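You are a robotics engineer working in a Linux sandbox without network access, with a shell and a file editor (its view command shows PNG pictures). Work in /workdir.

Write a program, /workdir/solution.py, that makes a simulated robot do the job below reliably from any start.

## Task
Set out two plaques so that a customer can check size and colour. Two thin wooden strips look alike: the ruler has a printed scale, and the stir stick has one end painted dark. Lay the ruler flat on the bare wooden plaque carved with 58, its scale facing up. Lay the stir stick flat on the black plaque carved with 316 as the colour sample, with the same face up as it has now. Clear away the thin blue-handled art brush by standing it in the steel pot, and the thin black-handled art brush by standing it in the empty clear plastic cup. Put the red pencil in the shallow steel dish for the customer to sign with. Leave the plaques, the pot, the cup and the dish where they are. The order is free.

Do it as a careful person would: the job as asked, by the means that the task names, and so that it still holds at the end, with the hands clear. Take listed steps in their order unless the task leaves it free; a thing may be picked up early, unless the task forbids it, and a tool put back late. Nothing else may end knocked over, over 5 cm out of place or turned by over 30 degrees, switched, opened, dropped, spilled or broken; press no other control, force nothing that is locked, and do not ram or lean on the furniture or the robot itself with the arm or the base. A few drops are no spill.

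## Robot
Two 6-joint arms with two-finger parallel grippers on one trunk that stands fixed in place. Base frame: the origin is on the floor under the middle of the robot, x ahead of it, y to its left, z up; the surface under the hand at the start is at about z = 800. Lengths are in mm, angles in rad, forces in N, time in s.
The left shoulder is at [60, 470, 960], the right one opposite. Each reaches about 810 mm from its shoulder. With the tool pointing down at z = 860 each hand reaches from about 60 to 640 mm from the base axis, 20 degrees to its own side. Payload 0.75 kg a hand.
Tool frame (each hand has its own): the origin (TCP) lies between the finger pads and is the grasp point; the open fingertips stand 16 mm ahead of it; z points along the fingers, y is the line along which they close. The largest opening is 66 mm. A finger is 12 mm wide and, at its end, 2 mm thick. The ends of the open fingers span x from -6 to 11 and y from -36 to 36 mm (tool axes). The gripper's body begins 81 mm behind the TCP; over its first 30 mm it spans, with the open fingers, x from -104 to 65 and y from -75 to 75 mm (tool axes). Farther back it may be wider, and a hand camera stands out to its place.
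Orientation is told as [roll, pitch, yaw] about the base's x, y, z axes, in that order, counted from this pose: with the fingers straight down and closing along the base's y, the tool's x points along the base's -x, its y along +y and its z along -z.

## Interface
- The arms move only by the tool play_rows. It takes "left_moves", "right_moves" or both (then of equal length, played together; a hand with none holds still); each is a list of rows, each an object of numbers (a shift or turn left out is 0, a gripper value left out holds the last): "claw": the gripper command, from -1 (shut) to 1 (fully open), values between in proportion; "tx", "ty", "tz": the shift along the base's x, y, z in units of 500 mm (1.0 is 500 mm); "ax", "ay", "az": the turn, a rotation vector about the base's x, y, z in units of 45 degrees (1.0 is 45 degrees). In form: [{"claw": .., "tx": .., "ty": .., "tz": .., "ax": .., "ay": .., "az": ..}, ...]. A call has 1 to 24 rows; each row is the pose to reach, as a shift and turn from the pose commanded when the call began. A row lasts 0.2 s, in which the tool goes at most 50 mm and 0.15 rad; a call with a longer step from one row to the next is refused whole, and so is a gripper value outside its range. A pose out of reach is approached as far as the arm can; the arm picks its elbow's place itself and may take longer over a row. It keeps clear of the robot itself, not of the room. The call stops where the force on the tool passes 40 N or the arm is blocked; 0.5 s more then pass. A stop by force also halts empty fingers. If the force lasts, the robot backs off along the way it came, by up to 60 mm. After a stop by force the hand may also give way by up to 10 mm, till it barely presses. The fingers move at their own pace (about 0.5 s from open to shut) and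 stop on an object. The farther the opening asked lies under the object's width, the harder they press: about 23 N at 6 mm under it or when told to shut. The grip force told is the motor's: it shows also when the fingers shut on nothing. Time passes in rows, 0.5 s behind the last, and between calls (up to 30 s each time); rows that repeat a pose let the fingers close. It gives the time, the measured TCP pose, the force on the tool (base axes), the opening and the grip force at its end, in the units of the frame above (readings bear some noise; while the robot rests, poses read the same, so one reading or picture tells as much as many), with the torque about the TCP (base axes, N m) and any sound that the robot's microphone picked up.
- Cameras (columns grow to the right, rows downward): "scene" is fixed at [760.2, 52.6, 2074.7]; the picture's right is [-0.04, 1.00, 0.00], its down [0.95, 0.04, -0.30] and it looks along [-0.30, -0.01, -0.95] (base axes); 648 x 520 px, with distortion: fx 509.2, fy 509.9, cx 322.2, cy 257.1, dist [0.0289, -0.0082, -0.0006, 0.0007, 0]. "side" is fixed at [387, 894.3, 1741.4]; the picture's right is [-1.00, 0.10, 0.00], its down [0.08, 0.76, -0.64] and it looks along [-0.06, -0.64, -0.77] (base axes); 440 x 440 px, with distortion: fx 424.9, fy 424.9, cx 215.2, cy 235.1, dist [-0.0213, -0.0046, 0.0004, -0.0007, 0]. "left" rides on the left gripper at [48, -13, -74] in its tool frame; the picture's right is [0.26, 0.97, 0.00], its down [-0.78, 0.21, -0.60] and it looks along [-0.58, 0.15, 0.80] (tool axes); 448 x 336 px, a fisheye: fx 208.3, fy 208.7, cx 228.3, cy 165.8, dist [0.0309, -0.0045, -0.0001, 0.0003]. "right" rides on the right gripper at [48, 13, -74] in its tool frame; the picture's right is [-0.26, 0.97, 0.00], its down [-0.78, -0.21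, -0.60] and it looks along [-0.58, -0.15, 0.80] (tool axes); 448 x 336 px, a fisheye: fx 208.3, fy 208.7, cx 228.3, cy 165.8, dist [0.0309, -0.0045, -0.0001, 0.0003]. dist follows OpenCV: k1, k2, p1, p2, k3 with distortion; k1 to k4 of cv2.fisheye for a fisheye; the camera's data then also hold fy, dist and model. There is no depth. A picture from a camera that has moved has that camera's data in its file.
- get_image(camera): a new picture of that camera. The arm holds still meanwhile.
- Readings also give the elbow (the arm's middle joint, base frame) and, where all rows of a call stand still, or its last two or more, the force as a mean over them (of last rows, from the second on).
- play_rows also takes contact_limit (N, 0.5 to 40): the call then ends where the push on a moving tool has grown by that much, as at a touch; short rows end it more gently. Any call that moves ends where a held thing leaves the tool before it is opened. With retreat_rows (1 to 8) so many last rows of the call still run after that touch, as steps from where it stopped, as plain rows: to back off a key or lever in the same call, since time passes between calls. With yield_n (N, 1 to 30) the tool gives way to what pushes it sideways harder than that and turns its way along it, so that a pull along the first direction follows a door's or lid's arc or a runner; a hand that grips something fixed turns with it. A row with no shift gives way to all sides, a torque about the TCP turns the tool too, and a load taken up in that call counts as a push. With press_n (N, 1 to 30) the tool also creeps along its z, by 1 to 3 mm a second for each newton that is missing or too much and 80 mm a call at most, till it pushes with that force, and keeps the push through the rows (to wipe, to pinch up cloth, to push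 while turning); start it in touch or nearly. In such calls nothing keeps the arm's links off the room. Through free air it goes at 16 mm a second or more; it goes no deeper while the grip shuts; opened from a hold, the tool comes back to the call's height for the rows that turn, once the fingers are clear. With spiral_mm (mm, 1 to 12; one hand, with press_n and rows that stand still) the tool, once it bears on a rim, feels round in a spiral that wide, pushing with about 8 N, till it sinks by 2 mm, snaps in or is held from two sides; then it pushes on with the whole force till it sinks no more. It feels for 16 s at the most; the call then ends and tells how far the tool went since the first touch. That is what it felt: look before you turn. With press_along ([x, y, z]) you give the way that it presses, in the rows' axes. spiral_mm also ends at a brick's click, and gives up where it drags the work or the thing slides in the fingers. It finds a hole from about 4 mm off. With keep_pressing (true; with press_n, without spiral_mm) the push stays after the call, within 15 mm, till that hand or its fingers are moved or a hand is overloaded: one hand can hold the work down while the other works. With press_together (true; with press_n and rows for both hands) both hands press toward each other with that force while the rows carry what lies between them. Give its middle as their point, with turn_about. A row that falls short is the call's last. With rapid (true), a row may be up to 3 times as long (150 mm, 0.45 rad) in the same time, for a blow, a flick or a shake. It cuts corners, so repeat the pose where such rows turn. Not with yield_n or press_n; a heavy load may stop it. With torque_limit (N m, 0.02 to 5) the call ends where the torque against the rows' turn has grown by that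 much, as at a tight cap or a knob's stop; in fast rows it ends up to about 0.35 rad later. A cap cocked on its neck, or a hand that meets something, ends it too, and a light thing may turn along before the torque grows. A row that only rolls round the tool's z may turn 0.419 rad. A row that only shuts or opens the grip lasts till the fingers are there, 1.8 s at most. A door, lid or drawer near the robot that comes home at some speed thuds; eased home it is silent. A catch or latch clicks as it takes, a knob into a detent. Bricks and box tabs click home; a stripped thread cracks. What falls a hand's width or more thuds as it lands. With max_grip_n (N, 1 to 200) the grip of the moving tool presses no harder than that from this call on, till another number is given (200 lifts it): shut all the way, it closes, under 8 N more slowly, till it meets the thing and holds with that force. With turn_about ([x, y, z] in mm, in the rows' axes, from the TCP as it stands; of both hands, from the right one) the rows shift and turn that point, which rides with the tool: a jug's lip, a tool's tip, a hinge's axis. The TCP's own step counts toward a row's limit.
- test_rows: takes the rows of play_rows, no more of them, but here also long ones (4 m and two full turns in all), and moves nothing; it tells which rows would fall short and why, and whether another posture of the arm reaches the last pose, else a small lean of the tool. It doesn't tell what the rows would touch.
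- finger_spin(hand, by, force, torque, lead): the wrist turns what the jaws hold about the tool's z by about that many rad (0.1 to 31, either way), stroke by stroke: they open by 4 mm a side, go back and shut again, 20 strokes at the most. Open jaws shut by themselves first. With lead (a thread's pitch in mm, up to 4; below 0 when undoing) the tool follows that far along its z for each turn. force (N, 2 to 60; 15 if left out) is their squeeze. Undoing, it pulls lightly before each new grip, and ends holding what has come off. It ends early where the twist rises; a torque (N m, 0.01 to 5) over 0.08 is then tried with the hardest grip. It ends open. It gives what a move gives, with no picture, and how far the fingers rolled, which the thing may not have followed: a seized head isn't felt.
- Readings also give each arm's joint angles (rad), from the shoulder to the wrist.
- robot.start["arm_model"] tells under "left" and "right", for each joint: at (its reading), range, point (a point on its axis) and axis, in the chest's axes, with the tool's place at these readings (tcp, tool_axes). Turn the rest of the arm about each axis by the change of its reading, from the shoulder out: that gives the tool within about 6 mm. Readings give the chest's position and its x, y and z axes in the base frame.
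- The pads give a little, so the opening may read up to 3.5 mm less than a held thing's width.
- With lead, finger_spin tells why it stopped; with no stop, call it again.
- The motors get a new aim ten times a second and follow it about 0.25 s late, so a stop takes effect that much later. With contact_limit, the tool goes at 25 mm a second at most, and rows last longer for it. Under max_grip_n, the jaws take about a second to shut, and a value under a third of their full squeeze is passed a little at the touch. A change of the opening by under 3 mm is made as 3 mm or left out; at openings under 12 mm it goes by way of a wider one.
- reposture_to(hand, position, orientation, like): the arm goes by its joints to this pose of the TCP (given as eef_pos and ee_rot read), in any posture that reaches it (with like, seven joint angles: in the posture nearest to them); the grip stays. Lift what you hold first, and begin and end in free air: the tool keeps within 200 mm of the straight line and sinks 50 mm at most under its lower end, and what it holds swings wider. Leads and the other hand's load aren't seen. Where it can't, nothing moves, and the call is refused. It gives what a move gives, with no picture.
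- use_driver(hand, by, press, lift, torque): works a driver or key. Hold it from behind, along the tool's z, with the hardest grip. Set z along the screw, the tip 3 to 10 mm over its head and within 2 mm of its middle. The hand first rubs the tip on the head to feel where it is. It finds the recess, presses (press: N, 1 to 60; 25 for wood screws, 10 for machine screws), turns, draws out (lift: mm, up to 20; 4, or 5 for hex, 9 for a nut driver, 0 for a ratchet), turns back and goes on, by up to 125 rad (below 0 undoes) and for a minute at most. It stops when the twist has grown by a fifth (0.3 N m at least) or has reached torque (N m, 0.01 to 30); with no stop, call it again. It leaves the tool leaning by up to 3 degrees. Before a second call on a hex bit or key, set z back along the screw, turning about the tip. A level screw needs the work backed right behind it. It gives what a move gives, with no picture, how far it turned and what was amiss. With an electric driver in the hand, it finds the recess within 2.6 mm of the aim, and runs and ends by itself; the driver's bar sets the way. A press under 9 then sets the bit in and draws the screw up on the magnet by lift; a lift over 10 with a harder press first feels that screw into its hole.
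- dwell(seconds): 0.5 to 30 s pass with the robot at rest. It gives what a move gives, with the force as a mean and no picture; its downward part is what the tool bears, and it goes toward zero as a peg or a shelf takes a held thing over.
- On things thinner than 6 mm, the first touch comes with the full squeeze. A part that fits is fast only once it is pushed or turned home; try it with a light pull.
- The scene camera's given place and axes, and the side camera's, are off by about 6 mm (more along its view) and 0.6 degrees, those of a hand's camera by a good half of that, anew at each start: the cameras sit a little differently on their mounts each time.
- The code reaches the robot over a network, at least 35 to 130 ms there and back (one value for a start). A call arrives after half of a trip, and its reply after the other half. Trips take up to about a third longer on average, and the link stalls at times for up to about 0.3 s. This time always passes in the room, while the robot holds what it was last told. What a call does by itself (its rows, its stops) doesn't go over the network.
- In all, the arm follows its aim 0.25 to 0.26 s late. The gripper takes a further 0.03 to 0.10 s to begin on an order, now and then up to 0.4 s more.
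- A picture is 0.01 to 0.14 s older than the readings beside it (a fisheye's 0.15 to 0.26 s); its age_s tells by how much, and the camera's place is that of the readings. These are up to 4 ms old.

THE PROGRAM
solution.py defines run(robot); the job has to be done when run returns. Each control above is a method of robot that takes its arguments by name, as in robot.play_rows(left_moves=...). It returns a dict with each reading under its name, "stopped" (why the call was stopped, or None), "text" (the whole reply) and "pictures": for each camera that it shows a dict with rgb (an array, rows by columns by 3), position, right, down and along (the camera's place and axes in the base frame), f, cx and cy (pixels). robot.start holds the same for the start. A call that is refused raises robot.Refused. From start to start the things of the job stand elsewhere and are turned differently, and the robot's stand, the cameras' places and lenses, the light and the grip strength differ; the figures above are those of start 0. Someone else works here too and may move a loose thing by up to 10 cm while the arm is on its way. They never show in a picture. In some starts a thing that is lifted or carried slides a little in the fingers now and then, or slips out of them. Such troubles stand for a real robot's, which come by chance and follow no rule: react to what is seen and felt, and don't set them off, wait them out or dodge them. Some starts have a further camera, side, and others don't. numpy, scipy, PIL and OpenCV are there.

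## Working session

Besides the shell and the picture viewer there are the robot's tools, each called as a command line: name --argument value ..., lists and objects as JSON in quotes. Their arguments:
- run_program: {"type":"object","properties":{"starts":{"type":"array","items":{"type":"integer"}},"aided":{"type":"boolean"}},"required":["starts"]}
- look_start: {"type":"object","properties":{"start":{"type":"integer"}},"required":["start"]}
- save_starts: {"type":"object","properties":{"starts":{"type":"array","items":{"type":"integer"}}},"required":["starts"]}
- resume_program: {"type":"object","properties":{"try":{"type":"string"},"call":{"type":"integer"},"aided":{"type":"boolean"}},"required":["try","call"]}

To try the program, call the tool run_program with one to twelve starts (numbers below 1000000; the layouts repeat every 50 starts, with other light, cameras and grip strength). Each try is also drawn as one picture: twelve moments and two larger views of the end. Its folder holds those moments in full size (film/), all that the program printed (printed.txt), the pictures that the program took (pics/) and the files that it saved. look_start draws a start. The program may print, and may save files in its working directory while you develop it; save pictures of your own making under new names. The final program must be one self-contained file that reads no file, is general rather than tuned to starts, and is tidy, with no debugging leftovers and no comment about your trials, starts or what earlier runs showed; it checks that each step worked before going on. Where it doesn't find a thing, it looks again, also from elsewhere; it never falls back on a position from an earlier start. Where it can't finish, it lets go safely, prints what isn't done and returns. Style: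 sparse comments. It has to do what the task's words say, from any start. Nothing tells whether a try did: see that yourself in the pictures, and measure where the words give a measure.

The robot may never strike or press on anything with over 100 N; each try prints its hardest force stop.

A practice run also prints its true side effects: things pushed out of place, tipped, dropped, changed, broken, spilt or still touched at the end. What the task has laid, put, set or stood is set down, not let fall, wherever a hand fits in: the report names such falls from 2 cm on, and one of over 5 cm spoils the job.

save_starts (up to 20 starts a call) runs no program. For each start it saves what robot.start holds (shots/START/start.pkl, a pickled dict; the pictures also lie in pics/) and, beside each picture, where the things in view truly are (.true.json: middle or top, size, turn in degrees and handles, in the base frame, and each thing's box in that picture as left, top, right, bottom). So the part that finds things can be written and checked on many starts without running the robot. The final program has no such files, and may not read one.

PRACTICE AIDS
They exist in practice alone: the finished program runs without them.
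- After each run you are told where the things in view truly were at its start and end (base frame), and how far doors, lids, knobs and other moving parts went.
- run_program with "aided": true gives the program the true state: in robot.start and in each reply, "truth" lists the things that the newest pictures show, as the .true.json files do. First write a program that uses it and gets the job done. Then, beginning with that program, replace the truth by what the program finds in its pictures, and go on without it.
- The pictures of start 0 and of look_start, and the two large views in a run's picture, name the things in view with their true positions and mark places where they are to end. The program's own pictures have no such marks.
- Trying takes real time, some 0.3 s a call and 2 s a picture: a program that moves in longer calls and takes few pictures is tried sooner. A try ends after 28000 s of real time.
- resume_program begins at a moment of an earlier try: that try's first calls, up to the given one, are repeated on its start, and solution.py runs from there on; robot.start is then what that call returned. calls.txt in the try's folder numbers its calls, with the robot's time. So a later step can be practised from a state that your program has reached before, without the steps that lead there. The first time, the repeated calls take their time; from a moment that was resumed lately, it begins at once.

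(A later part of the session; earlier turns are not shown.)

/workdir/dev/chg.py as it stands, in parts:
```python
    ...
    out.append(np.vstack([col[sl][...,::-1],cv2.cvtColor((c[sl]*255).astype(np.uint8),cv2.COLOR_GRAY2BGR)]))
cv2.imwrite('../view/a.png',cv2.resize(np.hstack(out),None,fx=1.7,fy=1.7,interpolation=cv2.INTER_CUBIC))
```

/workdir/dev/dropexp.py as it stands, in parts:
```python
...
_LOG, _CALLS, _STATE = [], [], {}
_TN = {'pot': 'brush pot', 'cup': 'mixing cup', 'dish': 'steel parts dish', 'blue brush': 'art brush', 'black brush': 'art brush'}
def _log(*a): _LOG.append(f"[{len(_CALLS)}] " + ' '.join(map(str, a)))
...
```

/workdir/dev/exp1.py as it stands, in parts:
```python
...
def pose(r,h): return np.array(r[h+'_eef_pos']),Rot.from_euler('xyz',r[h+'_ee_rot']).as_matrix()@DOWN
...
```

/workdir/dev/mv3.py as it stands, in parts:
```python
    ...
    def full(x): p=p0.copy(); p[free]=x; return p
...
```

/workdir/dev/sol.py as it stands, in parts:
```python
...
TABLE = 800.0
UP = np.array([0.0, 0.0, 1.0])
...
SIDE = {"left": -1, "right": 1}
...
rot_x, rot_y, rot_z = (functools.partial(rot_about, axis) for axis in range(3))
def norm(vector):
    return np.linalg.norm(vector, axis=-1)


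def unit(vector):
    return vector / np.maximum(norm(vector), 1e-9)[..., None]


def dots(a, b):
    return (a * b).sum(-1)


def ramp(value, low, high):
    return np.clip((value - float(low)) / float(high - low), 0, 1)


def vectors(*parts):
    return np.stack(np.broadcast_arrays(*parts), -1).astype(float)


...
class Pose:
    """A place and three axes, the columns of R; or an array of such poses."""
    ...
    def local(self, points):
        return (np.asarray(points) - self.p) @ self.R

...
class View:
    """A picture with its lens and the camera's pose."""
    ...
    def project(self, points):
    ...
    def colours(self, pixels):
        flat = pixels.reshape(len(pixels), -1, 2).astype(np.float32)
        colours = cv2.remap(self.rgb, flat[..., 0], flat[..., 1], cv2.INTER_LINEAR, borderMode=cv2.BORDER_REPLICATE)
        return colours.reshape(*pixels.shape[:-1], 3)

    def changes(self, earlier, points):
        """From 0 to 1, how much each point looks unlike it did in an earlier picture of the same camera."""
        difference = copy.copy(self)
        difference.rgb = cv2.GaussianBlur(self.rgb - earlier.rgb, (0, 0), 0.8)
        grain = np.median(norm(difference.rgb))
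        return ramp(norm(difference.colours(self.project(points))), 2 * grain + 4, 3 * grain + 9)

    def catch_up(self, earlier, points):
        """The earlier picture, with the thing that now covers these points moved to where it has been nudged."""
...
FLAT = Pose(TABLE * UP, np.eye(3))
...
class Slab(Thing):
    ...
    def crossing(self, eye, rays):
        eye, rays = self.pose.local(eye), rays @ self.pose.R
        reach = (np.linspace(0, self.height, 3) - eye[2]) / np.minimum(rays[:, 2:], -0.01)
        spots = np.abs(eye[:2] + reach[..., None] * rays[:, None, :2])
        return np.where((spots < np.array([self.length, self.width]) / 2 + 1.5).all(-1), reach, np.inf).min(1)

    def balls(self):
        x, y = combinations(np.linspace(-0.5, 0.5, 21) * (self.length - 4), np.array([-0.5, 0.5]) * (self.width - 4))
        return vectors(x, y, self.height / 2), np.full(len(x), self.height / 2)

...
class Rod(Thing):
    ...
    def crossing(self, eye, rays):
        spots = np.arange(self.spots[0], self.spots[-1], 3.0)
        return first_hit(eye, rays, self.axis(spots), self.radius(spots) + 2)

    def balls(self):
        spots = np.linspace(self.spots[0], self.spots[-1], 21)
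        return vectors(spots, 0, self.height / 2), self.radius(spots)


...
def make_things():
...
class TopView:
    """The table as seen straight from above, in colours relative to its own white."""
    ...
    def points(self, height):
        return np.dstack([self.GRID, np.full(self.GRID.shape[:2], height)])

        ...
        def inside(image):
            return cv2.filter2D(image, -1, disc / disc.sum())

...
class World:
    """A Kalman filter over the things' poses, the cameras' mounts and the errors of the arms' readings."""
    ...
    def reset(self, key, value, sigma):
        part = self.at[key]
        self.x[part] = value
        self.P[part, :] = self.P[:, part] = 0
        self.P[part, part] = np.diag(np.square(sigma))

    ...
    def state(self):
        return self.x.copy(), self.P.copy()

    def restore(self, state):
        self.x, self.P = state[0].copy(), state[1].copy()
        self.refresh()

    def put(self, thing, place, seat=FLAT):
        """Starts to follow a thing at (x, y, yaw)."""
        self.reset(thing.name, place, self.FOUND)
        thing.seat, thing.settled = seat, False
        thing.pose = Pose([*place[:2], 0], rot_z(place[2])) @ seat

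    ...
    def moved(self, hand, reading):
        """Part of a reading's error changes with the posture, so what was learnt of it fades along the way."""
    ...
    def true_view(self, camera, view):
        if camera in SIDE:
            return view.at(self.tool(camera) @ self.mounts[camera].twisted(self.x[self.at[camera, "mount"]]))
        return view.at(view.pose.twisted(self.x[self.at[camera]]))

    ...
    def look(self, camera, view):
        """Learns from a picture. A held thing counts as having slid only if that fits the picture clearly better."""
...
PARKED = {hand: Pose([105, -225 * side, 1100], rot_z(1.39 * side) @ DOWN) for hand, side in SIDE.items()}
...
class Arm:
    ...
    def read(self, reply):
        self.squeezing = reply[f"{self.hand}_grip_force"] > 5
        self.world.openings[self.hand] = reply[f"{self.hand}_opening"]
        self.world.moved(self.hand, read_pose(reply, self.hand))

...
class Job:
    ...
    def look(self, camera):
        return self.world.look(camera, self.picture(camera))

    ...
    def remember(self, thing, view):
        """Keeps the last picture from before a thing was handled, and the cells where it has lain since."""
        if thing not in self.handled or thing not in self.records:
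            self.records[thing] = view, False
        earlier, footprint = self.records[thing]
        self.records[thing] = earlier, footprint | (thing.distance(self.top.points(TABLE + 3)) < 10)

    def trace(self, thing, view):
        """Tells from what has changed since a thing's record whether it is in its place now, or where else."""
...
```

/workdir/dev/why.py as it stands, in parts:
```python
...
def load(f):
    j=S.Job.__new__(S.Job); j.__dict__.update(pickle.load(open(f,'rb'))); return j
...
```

```bash
cd /workdir/runs; for s in 6027 6009 6028 6039 6034 6013; do echo == $s; grep 'SURVEY\|FOUND.*ruler.*\]}\|SETBACK\|PICK ruler\|SEAT ruler\|look scene' 061_start$s/log.txt | sed 's/\(blackbr\|bluebru\|cup\|dish\|nearedg\|pencil\|pot\|sideedg\|blackpl\|fingers\|stirsti\):[0-9\/]*\( e:[0-9\/]*\)\? //g; s/stir st.*shares/ shares/' | grep -A100 'drop ruler' | grep -v 'look scene *$' | cut -c1-120 | head -24; done
```

```text
== 6027
[33] SETBACK EXPERIMENT drop ruler
[38] look scene barepla:44/56 ruler:0/61 e:0/10 
[38] FOUND {'ruler': [0.47, 534.27, -311.8, 1.52]}
[38] SEAT ruler 819.0 [0. 0. 0.]
[38] look scene barepla:45/56 ruler:34/58 
[38] SURVEY ruler [ 1. -7.]  shares 0.95 0.91
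[38] PICK ruler>bare plaque right cost 0 spot 15 pitch 0 lean 0.00 flip 0 goal [ 0.   0.  21.5] carry
[57] look scene barepla:32/32 
[59] SETBACK EXPERIMENT drop ruler
[63] look scene barepla:40/54 ruler:41/57 
[63] SURVEY ruler [-3. -7.]  shares
[80] look scene barepla:38/54 ruler:43/57 
[82] SETBACK EXPERIMENT drop stir stick
[87] look scene barepla:39/53 ruler:41/57 
[87] look scene barepla:40/53 ruler:40/57 
[87] SURVEY ruler [-4. -6.]  shares 0.97 0.86
[102] look scene barepla:39/53 ruler:38/57 
[104] SETBACK EXPERIMENT drop stir stick
[109] look scene barepla:39/53 ruler:38/57 
[109] FOUND {'ruler': [0.54, 548.42, 150.57, 1.68]}
[109] SEAT ruler 821.0 [ 9.5 -0.   0. ]
[109] look scene barepla:42/56 ruler:38/62 
[109] look scene barepla:42/56 ruler:38/62 
[109] SURVEY ruler [ 15. 450.]  shares 0.95 0.89 1.00 0.86
== 6009
[24] SETBACK EXPERIMENT drop ruler
[28] look scene barepla:34/57 ruler:0/59 e:0/10 
[28] FOUND {'ruler': [0.55, 673.72, -333.19, 1.73]}
[28] SEAT ruler 819.0 [-0.  0.  0.]
[28] look scene barepla:32/33 ruler:50/60 e:3/3 
[28] SURVEY ruler [14. -2.]  shares 0.87 0.69
[46] look scene barepla:32/33 ruler:49/60 e:3/3 
[48] SETBACK EXPERIMENT drop stir stick
[53] look scene barepla:32/32 ruler:49/60 e:3/3 
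[53] look scene barepla:32/32 ruler:49/60 e:3/3 
[53] SURVEY ruler [13. -1.]  shares 0.97 0.81
[67] look scene barepla:32/33 ruler:49/60 e:3/3 
[69] SETBACK EXPERIMENT drop stir stick
[74] look scene barepla:32/33 ruler:49/60 e:3/3 
[74] look scene barepla:32/32 ruler:50/60 e:3/3 
[74] SURVEY ruler [13. -1.]  shares 1.00 0.99
[103] look scene barepla:32/33 ruler:48/60 e:3/3 
[111] look scene barepla:32/33 ruler:50/60 e:3/3 
[111] look scene barepla:32/33 ruler:50/60 e:3/3 
[111] SURVEY ruler [13. -1.]  shares 0.89 0.84
[128] look scene barepla:32/33 ruler:49/60 e:3/3 
[131] look scene barepla:32/33 ruler:49/60 e:3/3 
[138] look scene barepla:32/33 ruler:50/60 e:3/3 
[138] look scene barepla:32/33 ruler:50/60 e:3/3 
== 6028
[24] SETBACK EXPERIMENT drop ruler
[28] look scene barepla:52/52 ruler:0/58 e:0/10 
[28] FOUND {'ruler': [0.53, 679.29, -328.63, 1.68]}
[28] SEAT ruler 819.0 [0. 0. 0.]
[28] look scene barepla:52/52 ruler:40/54 
[28] SURVEY ruler [-7. 12.]  shares 0.97 0.88
[44] look scene barepla:52/52 ruler:40/54 
[46] SETBACK EXPERIMENT drop stir stick
[51] look scene barepla:52/52 ruler:41/54 
[51] look scene barepla:52/52 ruler:41/54 
[51] SURVEY ruler [-7. 11.]  shares 1.00 0.93
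[67] look scene barepla:52/52 ruler:40/54 
[69] SETBACK EXPERIMENT drop stir stick
[74] look scene barepla:52/52 ruler:41/54 
[74] look scene barepla:52/52 ruler:41/54 
[74] SURVEY ruler [-7. 11.]  shares 0.98 0.99
[89] look scene barepla:52/52 ruler:42/54 
[96] look scene barepla:52/52 ruler:41/54 
[96] look scene barepla:52/52 ruler:42/54 
[96] SURVEY ruler [-7. 11.]  shares 1.00 0.89
[116] look scene barepla:52/52 ruler:41/54 
[119] look scene barepla:52/52 ruler:42/54 
[125] look scene barepla:52/52 ruler:42/54 
[125] look scene barepla:52/52 ruler:42/54 
== 6039
[21] SETBACK EXPERIMENT drop ruler
[26] look scene barepla:45/49 ruler:0/57 e:0/10 
[26] FOUND {'ruler': [0.44, 595.4, -421.57, 1.41]}
[26] SEAT ruler 819.0 [0. 0. 0.]
[26] look scene barepla:45/49 ruler:31/51 
[26] SURVEY ruler [ -2. -18.]  shares 0.86 0.82
[26] PICK ruler>bare plaque right cost 0 spot 0 pitch 0 lean 0.00 flip 1 goal [ 0.   0.  21.5] carry
[32] SETBACK the ruler is not where it was
[37] look scene barepla:38/49 ruler:21/51 
[37] FOUND {'ruler': [0.58, 664.26, -407.6, 1.83]}
[37] SEAT ruler 816.5 [13.8 -5.1  0.6]
[37] look scene barepla:37/42 ruler:47/54 e:5/5 
[37] SURVEY ruler [ 1. -7.]  shares 0.51 0.54
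[55] look scene barepla:38/42 ruler:48/54 e:5/5 
[57] SETBACK EXPERIMENT drop stir stick
[62] look scene barepla:38/42 ruler:48/54 e:5/5 
[62] look scene barepla:38/42 ruler:48/54 e:5/5 
[62] SURVEY ruler [ 1. -5.]  shares 0.99 0.89
[80] look scene barepla:37/42 ruler:48/54 e:5/5 
[83] look scene barepla:38/42 ruler:49/54 e:5/5 
[89] look scene barepla:37/42 ruler:48/54 e:5/5 
[89] look scene barepla:37/42 ruler:48/54 e:5/5 
[89] SURVEY ruler [ 1. -5.]  shares 1.00 1.00
[111] look scene barepla:38/42 ruler:47/54 e:5/5 
== 6034
[21] SETBACK EXPERIMENT drop ruler
[26] look scene barepla:35/49 ruler:0/54 e:0/10 
[26] FOUND {'ruler': [0.51, 600.33, -374.47, 1.41]}
[26] SEAT ruler 819.0 [0. 0. 0.]
[26] look scene barepla:35/49 ruler:45/51 
[26] SURVEY ruler [5. 5.]  shares 0.92 0.79
[26] PICK ruler>bare plaque right cost 1 spot 0 pitch 0 lean 0.00 flip 1 goal [ 0.  10.  24.4] carry
[40] look scene barepla:31/33 
[42] SETBACK EXPERIMENT drop ruler
[47] look scene barepla:43/49 ruler:27/51 
[47] FOUND {'ruler': [0.44, 599.57, -375.96, 1.36]}
[47] SEAT ruler 819.0 [-0. -0. -0.]
[47] look scene barepla:36/42 ruler:37/52 e:0/1 
[47] SURVEY ruler [-12.   7.]  shares 0.92 0.94
[47] PICK ruler>bare plaque right cost 2 spot 15 pitch 0 lean 0.00 flip 0 goal [ 0.   0.  27.3] carry
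[60] SETBACK the ruler is not where it was
[64] look scene barepla:34/40 ruler:31/52 e:0/2 
[64] FOUND {'ruler': [0.46, 600.09, -373.52, 1.36]}
[64] SEAT ruler 819.0 [-0. -0. -0.]
[64] look scene barepla:36/42 ruler:35/52 e:0/1 
[64] SURVEY ruler [-12.   8.]  shares 0.93 0.95
[81] look scene barepla:34/42 ruler:36/52 e:0/1 
[83] SETBACK EXPERIMENT drop stir stick
[87] look scene barepla:38/42 ruler:36/52 e:0/1 
== 6013
[21] SETBACK EXPERIMENT drop ruler
[25] look scene barepla:40/40 ruler:0/47 e:0/10 
[25] FOUND {'ruler': [0.43, 622.06, -475.11, 1.36]}
[25] SEAT ruler 819.0 [0. 0. 0.]
[25] look scene barepla:40/40 ruler:28/42 
[25] SURVEY ruler [-13. -19.]  shares 0.95 0.84
[25] PICK ruler>bare plaque right cost 2 spot 0 pitch 0 lean 0.00 flip 1 goal [ 0.   0.  24.4] carry
[41] look scene barepla:25/25 
[43] SETBACK EXPERIMENT drop ruler
[48] look scene barepla:40/40 ruler:22/42 
[48] FOUND {'ruler': [0.52, 667.3, -498.86, 1.52]}
[48] SEAT ruler 819.0 [0. 0. 0.]
[48] look scene barepla:40/40 ruler:28/45 e:2/5 
[48] SURVEY ruler [ 59. -61.]  shares 0.94 0.93
[69] look scene barepla:40/40 ruler:27/42 
[71] SETBACK EXPERIMENT drop stir stick
[76] look scene barepla:40/40 ruler:26/42 
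[76] look scene barepla:40/40 ruler:27/42 
[76] FOUND {'ruler': [0.67, 516.92, 97.93, 1.62]}
[76] SEAT ruler 819.0 [0. 0. 0.]
[76] look scene barepla:40/40 ruler:31/38 
[76] look scene barepla:40/40 ruler:35/38 
[76] SURVEY ruler [-92. 531.]  shares 0.12 0.12 0.94 0.91 1.00 0.89
[95] look scene barepla:40/40 ruler:33/38 
```

```bash
cd /workdir/dev; export OMP_NUM_THREADS=1; cat > mkset.py <<'E'
# survey pictures with truth, for runs in which a strip was handled
import glob,pickle,re,numpy as np
out=[]
for d in sorted(glob.glob('/workdir/runs/0*')):
    try: L=open(d+'/log.txt').read(); start,calls,*_=pickle.load(open(d+'/calls.pkl','rb'))
    except Exception: continue
    if 'truth' not in start or 'scene' not in start.get('pictures',{}): continue
    idx=[int(m) for m in re.findall(r'\[(\d+)\] SURVEY',L)]
    S=[]
    for i in idx:
        n,k,r=calls[i-1]
        if n=='get_image' and k['camera']=='scene' and 'truth' in r:
            T={t['name']:t for t in r['truth']}
            S.append(dict(call=i,pic=r['pictures']['scene'],T=T))
    if len(S)>1: out.append(dict(run=d.split('/')[-1],start={k:v for k,v in start.items() if k!='arm_model'},S=S))
pickle.dump(out,open('/tmp/set.pkl','wb'))
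print(len(out),sum(len(o['S']) for o in out))
import collections
for name,pl in (('ruler','bare plaque'),('stir stick','black plaque')):
    c=collections.Counter()
    for o in out:
        last=None
        for s in o['S']:
            t=s['T'].get(name)
            if not t: continue
            if last is not None and np.linalg.norm(np.subtract(t['centre'],last))>4:
                c['table' if t['centre'][2]<803.5 else 'on' if t['centre'][2]>820 and t['tilt']<2 else 'lean']+=1
            last=t['centre']
    print(name,c)
E
python mkset.py; ls -la /tmp/set.pkl; free -g
```

```text
-rw-r--r-- 1 agent agent 1454365261 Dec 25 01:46 /tmp/set.pkl
               total        used        free      shared  buff/cache   available
Mem:               3           0           3           0           0           3
Swap:              0           0           0bash: 21087 Killed                     python mkset.py
```

```bash
cd /workdir/dev; export OMP_NUM_THREADS=1; rm /tmp/set.pkl; df -h /tmp | tail -1; mkdir -p /tmp/set; cat > mkset.py <<'E'
# survey pictures with truth, for runs in which a strip was handled
import glob,pickle,re,numpy as np,collections,sys,os
c=collections.Counter(); n_=0
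for d in sorted(glob.glob('/workdir/runs/'+(sys.argv[1] if len(sys.argv)>1 else '0')+'*')):
    try: L=open(d+'/log.txt').read(); start,calls,*_=pickle.load(open(d+'/calls.pkl','rb'))
    except Exception: continue
    if 'truth' not in start or 'scene' not in start.get('pictures',{}): continue
    idx=[int(m) for m in re.findall(r'\[(\d+)\] SURVEY',L)]
    S=[]; last={}
    def small(p): return {**p,'rgb':np.asarray(p['rgb']).astype(np.uint8)}
    for i in idx:
        n,k,r=calls[i-1]
        if n=='get_image' and k['camera']=='scene' and 'truth' in r:
            T={t['name']:t for t in r['truth']}; moved=[]
            for name in ('ruler','stir stick'):
                t=T.get(name)
                if not t: continue
                if name in last and np.linalg.norm(np.subtract(t['centre'],last[name]))>4:
                    moved.append(name); c[name,'table' if t['centre'][2]<803.5 else 'on' if t['centre'][2]>820 and t['tilt']<2 else 'lean']+=1
                last[name]=t['centre']
            if moved or not S: S.append(dict(call=i,pic=small(r['pictures']['scene']),T=T,moved=moved))
    if len(S)>1:
        st={k:v for k,v in start.items() if k!='arm_model'}; st['pictures']={k:small(v) for k,v in start['pictures'].items() if k in('left','right')}
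        pickle.dump(dict(start=st,S=S),open('/tmp/set/'+d.split('/')[-1]+'.pkl','wb')); n_+=1
print(n_,c)
E
python mkset.py; du -sh /tmp/set
```

```text
/dev/vda        252G   24G   59G  29% /
214 Counter({('stir stick', 'on'): 211, ('ruler', 'on'): 205, ('stir stick', 'table'): 90, ('ruler', 'table'): 54, ('stir stick', 'lean'): 17, ('ruler', 'lean'): 7})
957M	/tmp/set
```

```bash
cd /workdir/dev; export OMP_NUM_THREADS=1; cat > setlib.py <<'E'
import pickle,glob,sys,time
from sol import *
import sol
np.set_printoptions(linewidth=220,suppress=True,precision=1)
TN={'pot':'brush pot','cup':'mixing cup','dish':'steel parts dish'}
class Fake:
    def __init__(s,start): s.start=start
def put_true(w,T,name):
    t=T.get(TN.get(name,name))
    if t and not name.endswith('brush'):
        place=[*t['centre'][:2],0 if name in TN else np.radians(t['yaw'])]
        w.put(w.things[name],place,FLAT if t['centre'][2]<815 or name in TN or 'plaque' in name else Pose((TABLE+19)*UP,np.eye(3))); w.reset(name,place,[.6,.6,.006])
        return True
def cases(files,names=('ruler','stir stick')):
    for f in files:
        D=pickle.load(open(f,'rb')); S=D['S']
        align=World.align; World.align=lambda *a:None
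        job=Job(Fake(D['start'])); World.align=align; w=job.world
        for h in SIDE: w.moved(h,PARKED[h]); w.openings[h]=66
        for n in w.things: put_true(w,S[0]['T'],n)
        v0=View(S[0]['pic'])
        for _ in range(2):
            w.look('scene',v0)
            for n in w.things: put_true(w,S[0]['T'],n)
        job.top=TopView(w.true_view('scene',v0))
        for n in ('ruler','stir stick'):
            if w.things[n].pose: job.remember(w.things[n],v0)
        first={n:w.things[n].pose for n in w.things}
        for s in S[1:]:
            for name in s['moved']:
                if name not in names or w.things[name] not in job.records: continue
                v=View(s['pic']); t=w.things[name]
                for n in ('bare plaque','black plaque'): put_true(w,s['T'],n)
                w.things['pencil'].pose=None
                o=w.things['ruler' if name!='ruler' else 'stir stick']; o.pose=None; o.settled=False
                w.put(t,[*first[name].p[:2],first[name].yaw]); job.handled.add(t); job.in_place.clear()
                job.top=TopView(w.true_view('scene',v)); st=w.state()
                yield f.split('/')[-1][:-4],s,job,t,v
                w.restore(st)
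def err(t,tt):
    if not t.pose: return None
    P=Pose([*tt['centre'][:2],0],rot_z(np.radians(tt['yaw']))); d=P.local(t.pose.p)
    return np.r_[d[:2],(np.degrees(t.pose.yaw)-tt['yaw']+90)%180-90]
def kind(tt): return 'table' if tt['centre'][2]<803.5 else 'on' if tt['centre'][2]>820 and tt['tilt']<2 else 'lean'
def report(R):
    for name in ('ruler','stir stick'):
        for k in ('on','lean','table'):
            A=[r for r in R if r[2]==name and r[3]==k]
            if not A: continue
            E=np.array([r[4] for r in A if r[4] is not None]); a=np.abs(E)
            print(name,k,len(A),'lost',len(A)-len(E),'in place',sum(r[5] for r in A),'median',np.median(a,0),'p95',np.percentile(a,95,0),'max',a.max(0),'bad',((a[:,0]>15)|(a[:,1]>4)|(a[:,2]>2)).sum())
E
cat > ev_trace.py <<'E'
from setlib import *
part=int(sys.argv[1]); R=[]
files=sorted(glob.glob('/tmp/set/'+(sys.argv[2] if len(sys.argv)>2 else '')+'*.pkl'))[part::2]
for run,s,job,t,v in cases(files):
    job.trace(t,v); tt=s['T'][t.name]
    R.append((run,s['call'],t.name,kind(tt),err(t,tt),t in job.in_place))
pickle.dump(R,open(f'/tmp/R{part}.pkl','wb'))
E
cat > rep.py <<'E'
from setlib import *
R=sum((pickle.load(open(f'/tmp/R{p}.pkl','rb')) for p in (0,1)),[]); R.sort(key=lambda r:r[:2]); report(R)
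bad=[r for r in R if r[4] is None or (np.abs(r[4])>[15,4,2]).any() or r[5]!=(r[3]=='on')]
for r in bad[:int(sys.argv[1]) if len(sys.argv)>1 else 25]: print(*r)
E
time (python ev_trace.py 0 & python ev_trace.py 1; wait); python rep.py
```

```text
ruler on 205 lost 0 in place 186 median [1.6 2.  0. ] p95 [17.1  7.9  3. ] max [525.2  80.1   5.8] bad 54
ruler lean 7 lost 0 in place 0 median [1.3 0.3 0.4] p95 [367.9  39.5   2.1] max [522.6  54.7   2.4] bad 2
ruler table 54 lost 0 in place 0 median [0.3 0.3 0.3] p95 [1.2 0.8 0.5] max [834.4  61.4   0.5] bad 1
stir stick on 211 lost 0 in place 211 median [0.5 1.  0. ] p95 [2.5 3.  2. ] max [9.3 5.4 4. ] bad 8
stir stick lean 17 lost 0 in place 11 median [0.8 1.  0.3] p95 [85.8  2.9  2.2] max [86.2  2.9  3. ] bad 4
stir stick table 90 lost 0 in place 0 median [0.3 0.2 0.2] p95 [0.7 0.6 0.5] max [891.7  52.6  26.3] bad 1
005_start0 33 ruler on [ 1.6  0.6 -0.6] False
007_start8 22 ruler on [-1.2 -6.2 -0.2] False
008_start5 27 ruler on [ 6.1 -6.4  0. ] True
009_start14 52 stir stick on [-0.5 -3.9 -4. ] True
009_start17 44 ruler on [ 4.9 -7.2 -1. ] True
010_start17 32 ruler on [ 4.  -4.5  2. ] True
011_start19 27 ruler on [ 3.6 -5.6 -2. ] True
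011_start22 36 ruler on [-3.1  4.  -4. ] True
012_start36 31 ruler on [ 0.9 -5.   0. ] True
012_start38 24 ruler on [-2.6  5.   0. ] True
012_start39 157 ruler on [-490.3  -23.9    5.8] False
014_start32 30 ruler on [-1.6  5.   0. ] True
014_start37 25 ruler on [0.6 2.7 4. ] True
014_start52 22 ruler on [ 5.6 -5.8 -3. ] True
014_start52 190 ruler on [-0.1  0.5  0.1] False
014_start52 216 ruler on [-525.2   37.    -4.9] False
014_start57 24 ruler on [4.3 4.2 0. ] True
014_start59 28 ruler on [  1.6 -14.6   5.2] False
015_start52 27 ruler on [ 3.  -5.2  1. ] True
016_start52 28 ruler on [ 2.6 -4.5  0. ] True
019_start68 77 ruler on [ 5.9 -7.   0. ] True
019_start69 317 ruler on [-475.    -7.7    1. ] False
019_start72 67 ruler on [-0.9  6.9 -2. ] True
019_start75 42 ruler on [ 0.1 18.2  1.5] False
019_start75 335 ruler on [465.6  12.3  -0.3] False
real	8m27.965s
user	16m14.861s
sys	0m8.785s
```

```bash
cd /workdir/dev; export OMP_NUM_THREADS=1; mkdir -p /tmp/cases; cat > mkcases.py <<'E'
from setlib import *
part=int(sys.argv[1])
files=sorted(glob.glob('/tmp/set/'+(sys.argv[2] if len(sys.argv)>2 else '')+'*.pkl'))[part::2]
Q=lambda p:(p.p,np.array(p.R))
for run,s,job,t,v in cases(files):
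    e,_=job.records[t]; tg=job.targets[t]
    if not tg.pose: continue
    def pic(view): return dict(rgb=view.rgb.astype(np.uint8),focal=view.focal,middle=view.middle,dist=view.dist)
    pickle.dump(dict(now=pic(v),earlier=pic(e),cam=Q(job.top.view.pose),name=t.name,target=tg.name,plaque=Q(tg.pose),first=Q(t.pose),true=s['T'][t.name]),open(f"/tmp/cases/{t.name[0]}_{kind(s['T'][t.name])}_{run}_{s['call']}.pkl",'wb'))
E
time (python mkcases.py 0 & python mkcases.py 1; wait); ls /tmp/cases | wc -l
cat > caselib.py <<'E'
import pickle,glob,sys,time
from sol import *
np.set_printoptions(linewidth=220,suppress=True,precision=1)
def case(f):
    d=pickle.load(open(f,'rb')); T=make_things()
    def V(p):
        v=View.__new__(View); v.__dict__.update(p); v.rgb=p['rgb'].astype(np.float32); v.pose=Pose(*d['cam']); v.fisheye=False; return v
    t,pl=T[d['name']],T[d['target']]; t.pose=Pose(*d['first']); pl.pose=Pose(*d['plaque'])
    tt=d['true']; true=Pose([*tt['centre'][:2],tt['centre'][2]-t.height/2],rot_z(np.radians(tt['yaw'])))
    return V(d['now']),V(d['earlier']),t,pl,true
E
cat > lr.py <<'E'
from caselib import *
F=sorted(glob.glob('/tmp/cases/r_on*'))
F=[f for f in F if any(k in f for k in ('007_start8_','009_start17_44','011_start22_36','014_start59_28','019_start75_42','061_start6034_47','061_start6013_48','061_start6009','019_start72_67','014_start37_25'))]
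rows=[]
for f in F:
    now,e,t,pl,true=case(f); e=now.catch_up(e,pl.pose.place(pl.balls()[0]))
    x,y=np.meshgrid(np.arange(-210,210,2.),np.arange(-80,80,2.)); P=pl.pose.place(vectors(x,y,21))
    N,E=now.colours(now.project(P)),e.colours(now.project(P))
    c=np.median(e.colours(now.project(t.pose.place(t.balls()[0]*[.9,.6,1]))[None])[0],0)
    G=lambda a:cv2.GaussianBlur(a,(0,0),1.2)
    N2,E2=G(N),G(E)
    m1=now.changes(e,P)
    m2=ramp(norm(N2-E2)-norm(N2-c),-10,10)
    k=np.clip(dots(N2,E2)/dots(E2,E2),.5,1)[...,None]; kc=np.clip((N2@c)/(c@c),.85,1.05)[...,None]
    m3=ramp(norm(N2-k*E2)-norm(N2-kc*c),-6,6)
    g=lambda m:np.repeat(m[...,None]*255,3,-1)
    rows.append(np.hstack([N[...,::-1],g(m1),g(m2),g(m3)]))
cv2.imwrite('../view/a.png',cv2.resize(np.vstack(rows).astype(np.uint8),None,fx=1.6,fy=1.6))
E
python lr.py
```

```text
584
real	1m2.677s
user	2m0.230s
sys	0m2.890s
```

View /workdir/view/a.png

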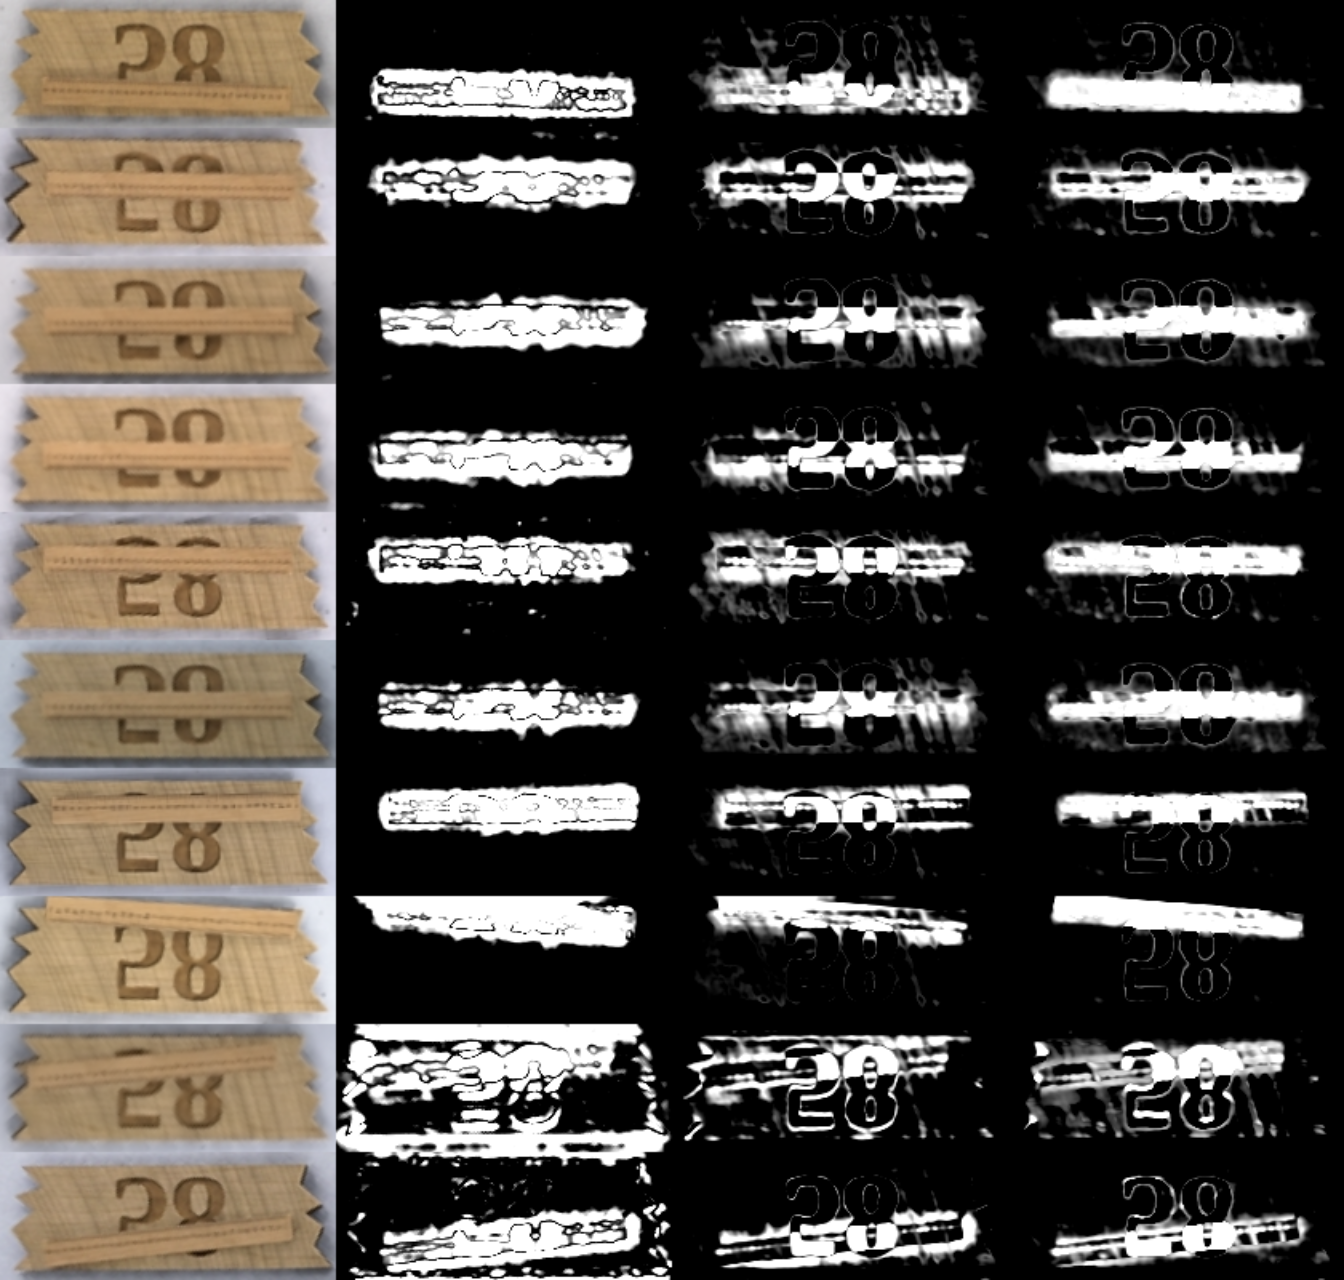

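```bash
cd /workdir/dev; export OMP_NUM_THREADS=1; cat > prof2.py <<'E'
from caselib import *
F=sorted(glob.glob('/tmp/cases/r_on*')); A=[];B=[]
for f in F:
    now,e,t,pl,true=case(f)
    if true.R[1,0]<0: true=true@Pose([0,0,0],rot_z(np.pi))
    x,y=np.meshgrid(np.arange(-145,146,2.),np.arange(-40,40.1,.5)); P=true.place(vectors(x,y,3))
    N,E=now.colours(now.project(P)),e.colours(now.project(P))
    A.append(np.log(N+5).mean(1)); B.append(np.log(E+5).mean(1))
A,B=np.array(A),np.array(B); A0=A-A[:,60:101].mean(1,keepdims=True)
g=lambda m,s:np.clip(128+m*s,0,255)
D=A-B
im=np.hstack([g(A0[...,0],600),g(A0[...,0]-A0[...,1],3000),g(A0[...,2]-A0[...,1],3000),g(D[...,0],600),g(D[...,0]-D[...,1],3000)])
im[:,[46,114,161+46,161+114,322+46,322+114,483+46,483+114,644+46,644+114]]*=np.where(np.arange(len(im))%6<2,0,1)[:,None]
cv2.imwrite('../view/a.png',cv2.resize(im.astype(np.uint8),None,fx=2,fy=4,interpolation=cv2.INTER_NEAREST))
print(np.arange(-40,41,4)); print((100*np.median(A0[:,::8,0],0)).round()); print((100*np.median((A0[...,0]-A0[...,1])[:,::8],0)).round(1))
E
python prof2.py
```

```text
[-40 -36 -32 -28 -24 -20 -16 -12  -8  -4   0   4   8  12  16  20  24  28  32  36  40]
[-12. -12. -12. -14. -17. -18. -12.  -6.   2.  -5.  -5.   4.   4.   3. -12. -25. -22. -18. -18. -17. -18.]
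[-2.3 -2.5 -2.7 -2.8 -2.5 -1.8 -1.3  0.  -0.6  0.7  0.7 -0.5 -0.3 -0.9 -0.9 -1.  -2.4 -2.8 -2.4 -2.3 -2. ]
```

View /workdir/view/a.png

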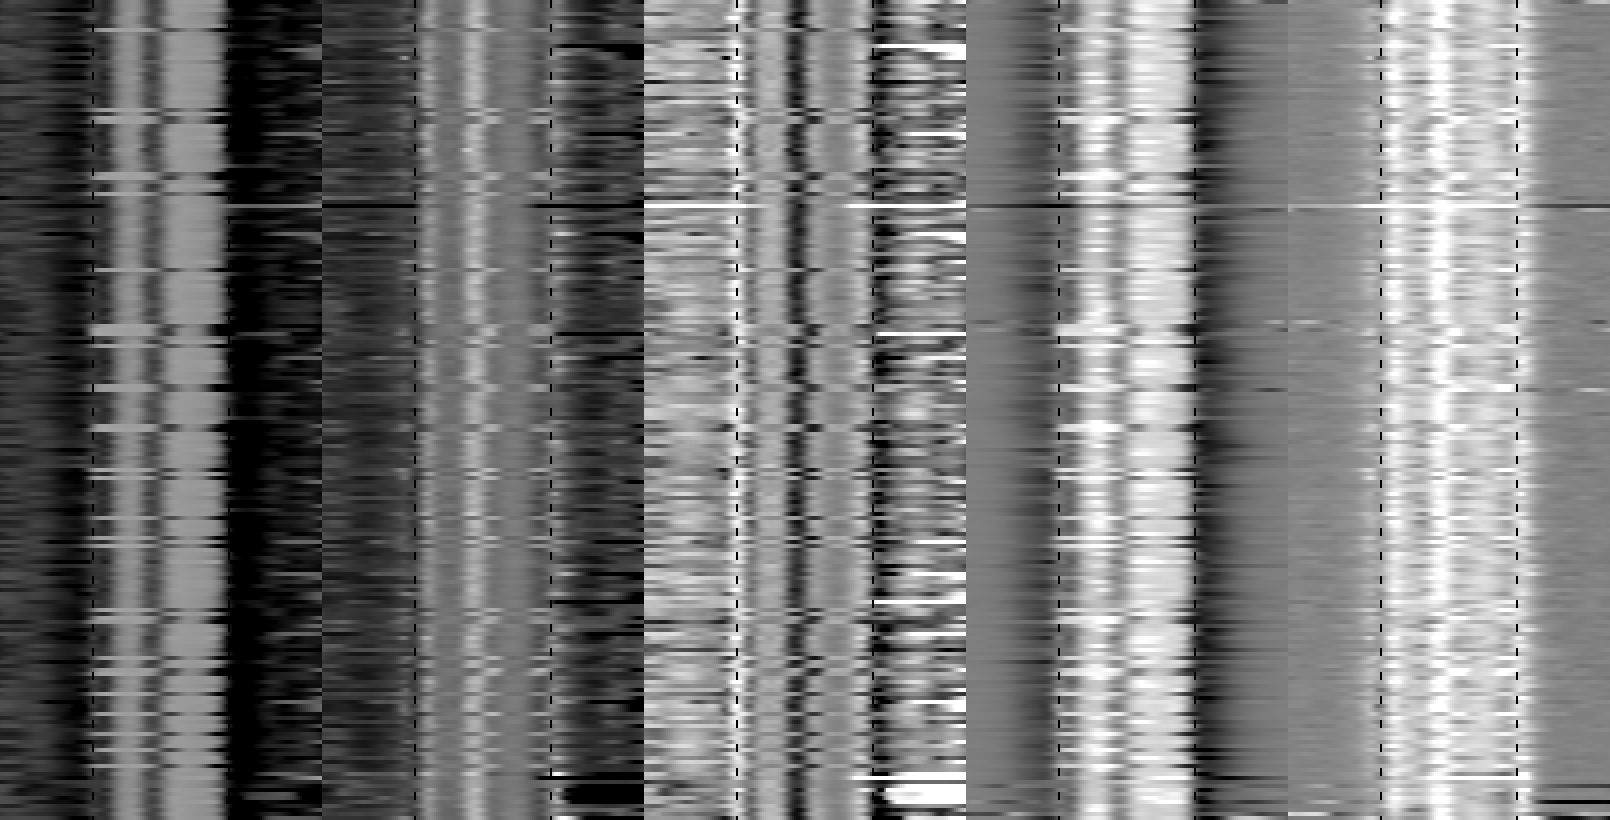

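```bash
cd /workdir/dev; export OMP_NUM_THREADS=1; cat > lda.py <<'E'
from caselib import *
F=sorted(glob.glob('/tmp/cases/r_on*')); X=[];Y=[];I=[]
for i,f in enumerate(F):
    now,e,t,pl,true=case(f)
    x,y=np.meshgrid(np.arange(-165,166,2.5),np.arange(-60,60.1,2.5)); P=pl.pose.place(vectors(x,y,21))
    N=np.log(cv2.GaussianBlur(now.colours(now.project(P)),(0,0),1)+5); N=N-np.median(N,(0,1))
    L=np.abs(true.local(P)); inside=(L[...,0]<150)&(L[...,1]<16); outside=(L[...,0]>160)|(L[...,1]>18)
    X+=[N[inside],N[outside]]; Y+=[np.ones(inside.sum()),np.zeros(outside.sum())]; I+=[np.full(inside.sum()+outside.sum(),i)]
X,Y,I=map(np.concatenate,(X,Y,I))
w=np.zeros(4); A=np.c_[X,np.ones(len(X))]; W=np.where(Y==1,.5/Y.mean(),.5/(1-Y.mean()))
for _ in range(12):
    p=1/(1+np.exp(-A@w)); w+=np.linalg.solve(A.T@(A*(W*p*(1-p))[:,None]),A.T@(W*(Y-p)))
print('w',w.round(2).tolist(), 'mean in',X[Y==1].mean(0).round(3).tolist(),'out',X[Y==0].mean(0).round(3).tolist())
s=A@w
a=np.array([[(s[(I==i)&(Y==1)]>0).mean(),(s[(I==i)&(Y==0)]>0).mean()] for i in range(len(F))])
print('hit pct',np.percentile(a[:,0],[0,1,5,50]).round(2).tolist(),'false',np.percentile(a[:,1],[50,95,99,100]).round(2).tolist())
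for i in np.argsort(a[:,0]-a[:,1])[:6]: print(F[i],a[i].round(2).tolist())
E
python lda.py
```

```text
w [369.68, -408.01, 88.63, -3.74] mean in [0.035999998450279236, 0.0010000000474974513, -0.023000000044703484] out [-0.05900000035762787, -0.06199999898672104, -0.06599999964237213]
hit pct [0.88, 0.89, 0.92, 0.97] false [0.02, 0.05, 0.07, 0.1]
/tmp/cases/r_on_027_start138_25.pkl [0.91, 0.05]
/tmp/cases/r_on_014_start37_25.pkl [0.88, 0.01]
/tmp/cases/r_on_019_start75_335.pkl [0.93, 0.07]
/tmp/cases/r_on_031_start175_27.pkl [0.91, 0.04]
/tmp/cases/r_on_022_start122_26.pkl [0.96, 0.09]
/tmp/cases/r_on_061_start6000_27.pkl [0.9, 0.03]
```

```bash
cd /workdir/dev; export OMP_NUM_THREADS=1; cat > lda2.py <<'E'
from caselib import *
for pat,xr,hw in (('s_on',(-145,58),12),('r_on',(-150,150),16)):
  F=sorted(glob.glob(f'/tmp/cases/{pat}*')); X=[];Y=[];I=[]
  for i,f in enumerate(F):
    now,e,t,pl,true=case(f); top=TopView(now); eye=now.pose.p
    pts=top.points(TABLE+3); rays=unit(pts-eye); P=eye+rays*((821-eye[2])/rays[...,2:])
    cov=np.isfinite(pl.crossing(eye,rays.reshape(-1,3))).reshape(top.seen.shape)
    N=np.log(cv2.GaussianBlur(top.rgb,(0,0),1)+0.05); N=N-np.median(N[cov],0)
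    L=true.local(P); Lp=pl.pose.local(P)
    inside=cov&(L[...,0]>xr[0])&(L[...,0]<xr[1])&(np.abs(L[...,1])<hw); outside=cov&((np.abs(L[...,0])>160)|(np.abs(L[...,1])>hw+3))&(top.rgb[...,0]-top.rgb[...,2]>0.07)
    X+=[N[inside],N[outside]]; Y+=[np.ones(inside.sum()),np.zeros(outside.sum())]; I+=[np.full(inside.sum()+outside.sum(),i)]
  X,Y,I=map(np.concatenate,(X,Y,I))
  w=np.zeros(4); A=np.c_[X,np.ones(len(X))]; W=np.where(Y==1,.5/Y.mean(),.5/(1-Y.mean()))
  for _ in range(14):
    p=1/(1+np.exp(-A@w)); w+=np.linalg.solve(A.T@(A*(W*p*(1-p))[:,None]),A.T@(W*(Y-p)))
  print(pat,'w',w.round(2).tolist(),'normalised',(w[:3]/-w[3]).round(2).tolist())
  s=A@w
  a=np.array([[(s[(I==i)&(Y==1)]>0).mean(),(s[(I==i)&(Y==0)]>0).mean()] for i in range(len(F))])
  print('hit pct',np.percentile(a[:,0],[0,1,5,50]).round(2).tolist(),'false',np.percentile(a[:,1],[50,95,99,100]).round(2).tolist())
  for i in np.argsort(a[:,0]-a[:,1])[:4]: print(F[i],a[i].round(2).tolist())
E
python lda2.py
```

```text
s_on w [-57.81, 62.56, 31.86, -22.36] normalised [-2.59, 2.8, 1.42]
hit pct [0.94, 0.99, 1.0, 1.0] false [0.0, 0.0, 0.01, 0.01]
/tmp/cases/s_on_055_start4016_134.pkl [0.94, 0.0]
/tmp/cases/s_on_027_start157_60.pkl [0.98, 0.0]
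/tmp/cases/s_on_053_start4016_214.pkl [0.99, 0.0]
/tmp/cases/s_on_061_start6039_184.pkl [1.0, 0.01]
r_on w [397.93, -428.53, 88.46, -5.52] normalised [72.03, -77.57, 16.01]
hit pct [0.89, 0.91, 0.93, 0.98] false [0.01, 0.04, 0.06, 0.07]
/tmp/cases/r_on_061_start6000_27.pkl [0.89, 0.01]
/tmp/cases/r_on_022_start125_28.pkl [0.9, 0.03]
/tmp/cases/r_on_021_start88_25.pkl [0.92, 0.04]
/tmp/cases/r_on_026_start169_305.pkl [0.91, 0.01]
```

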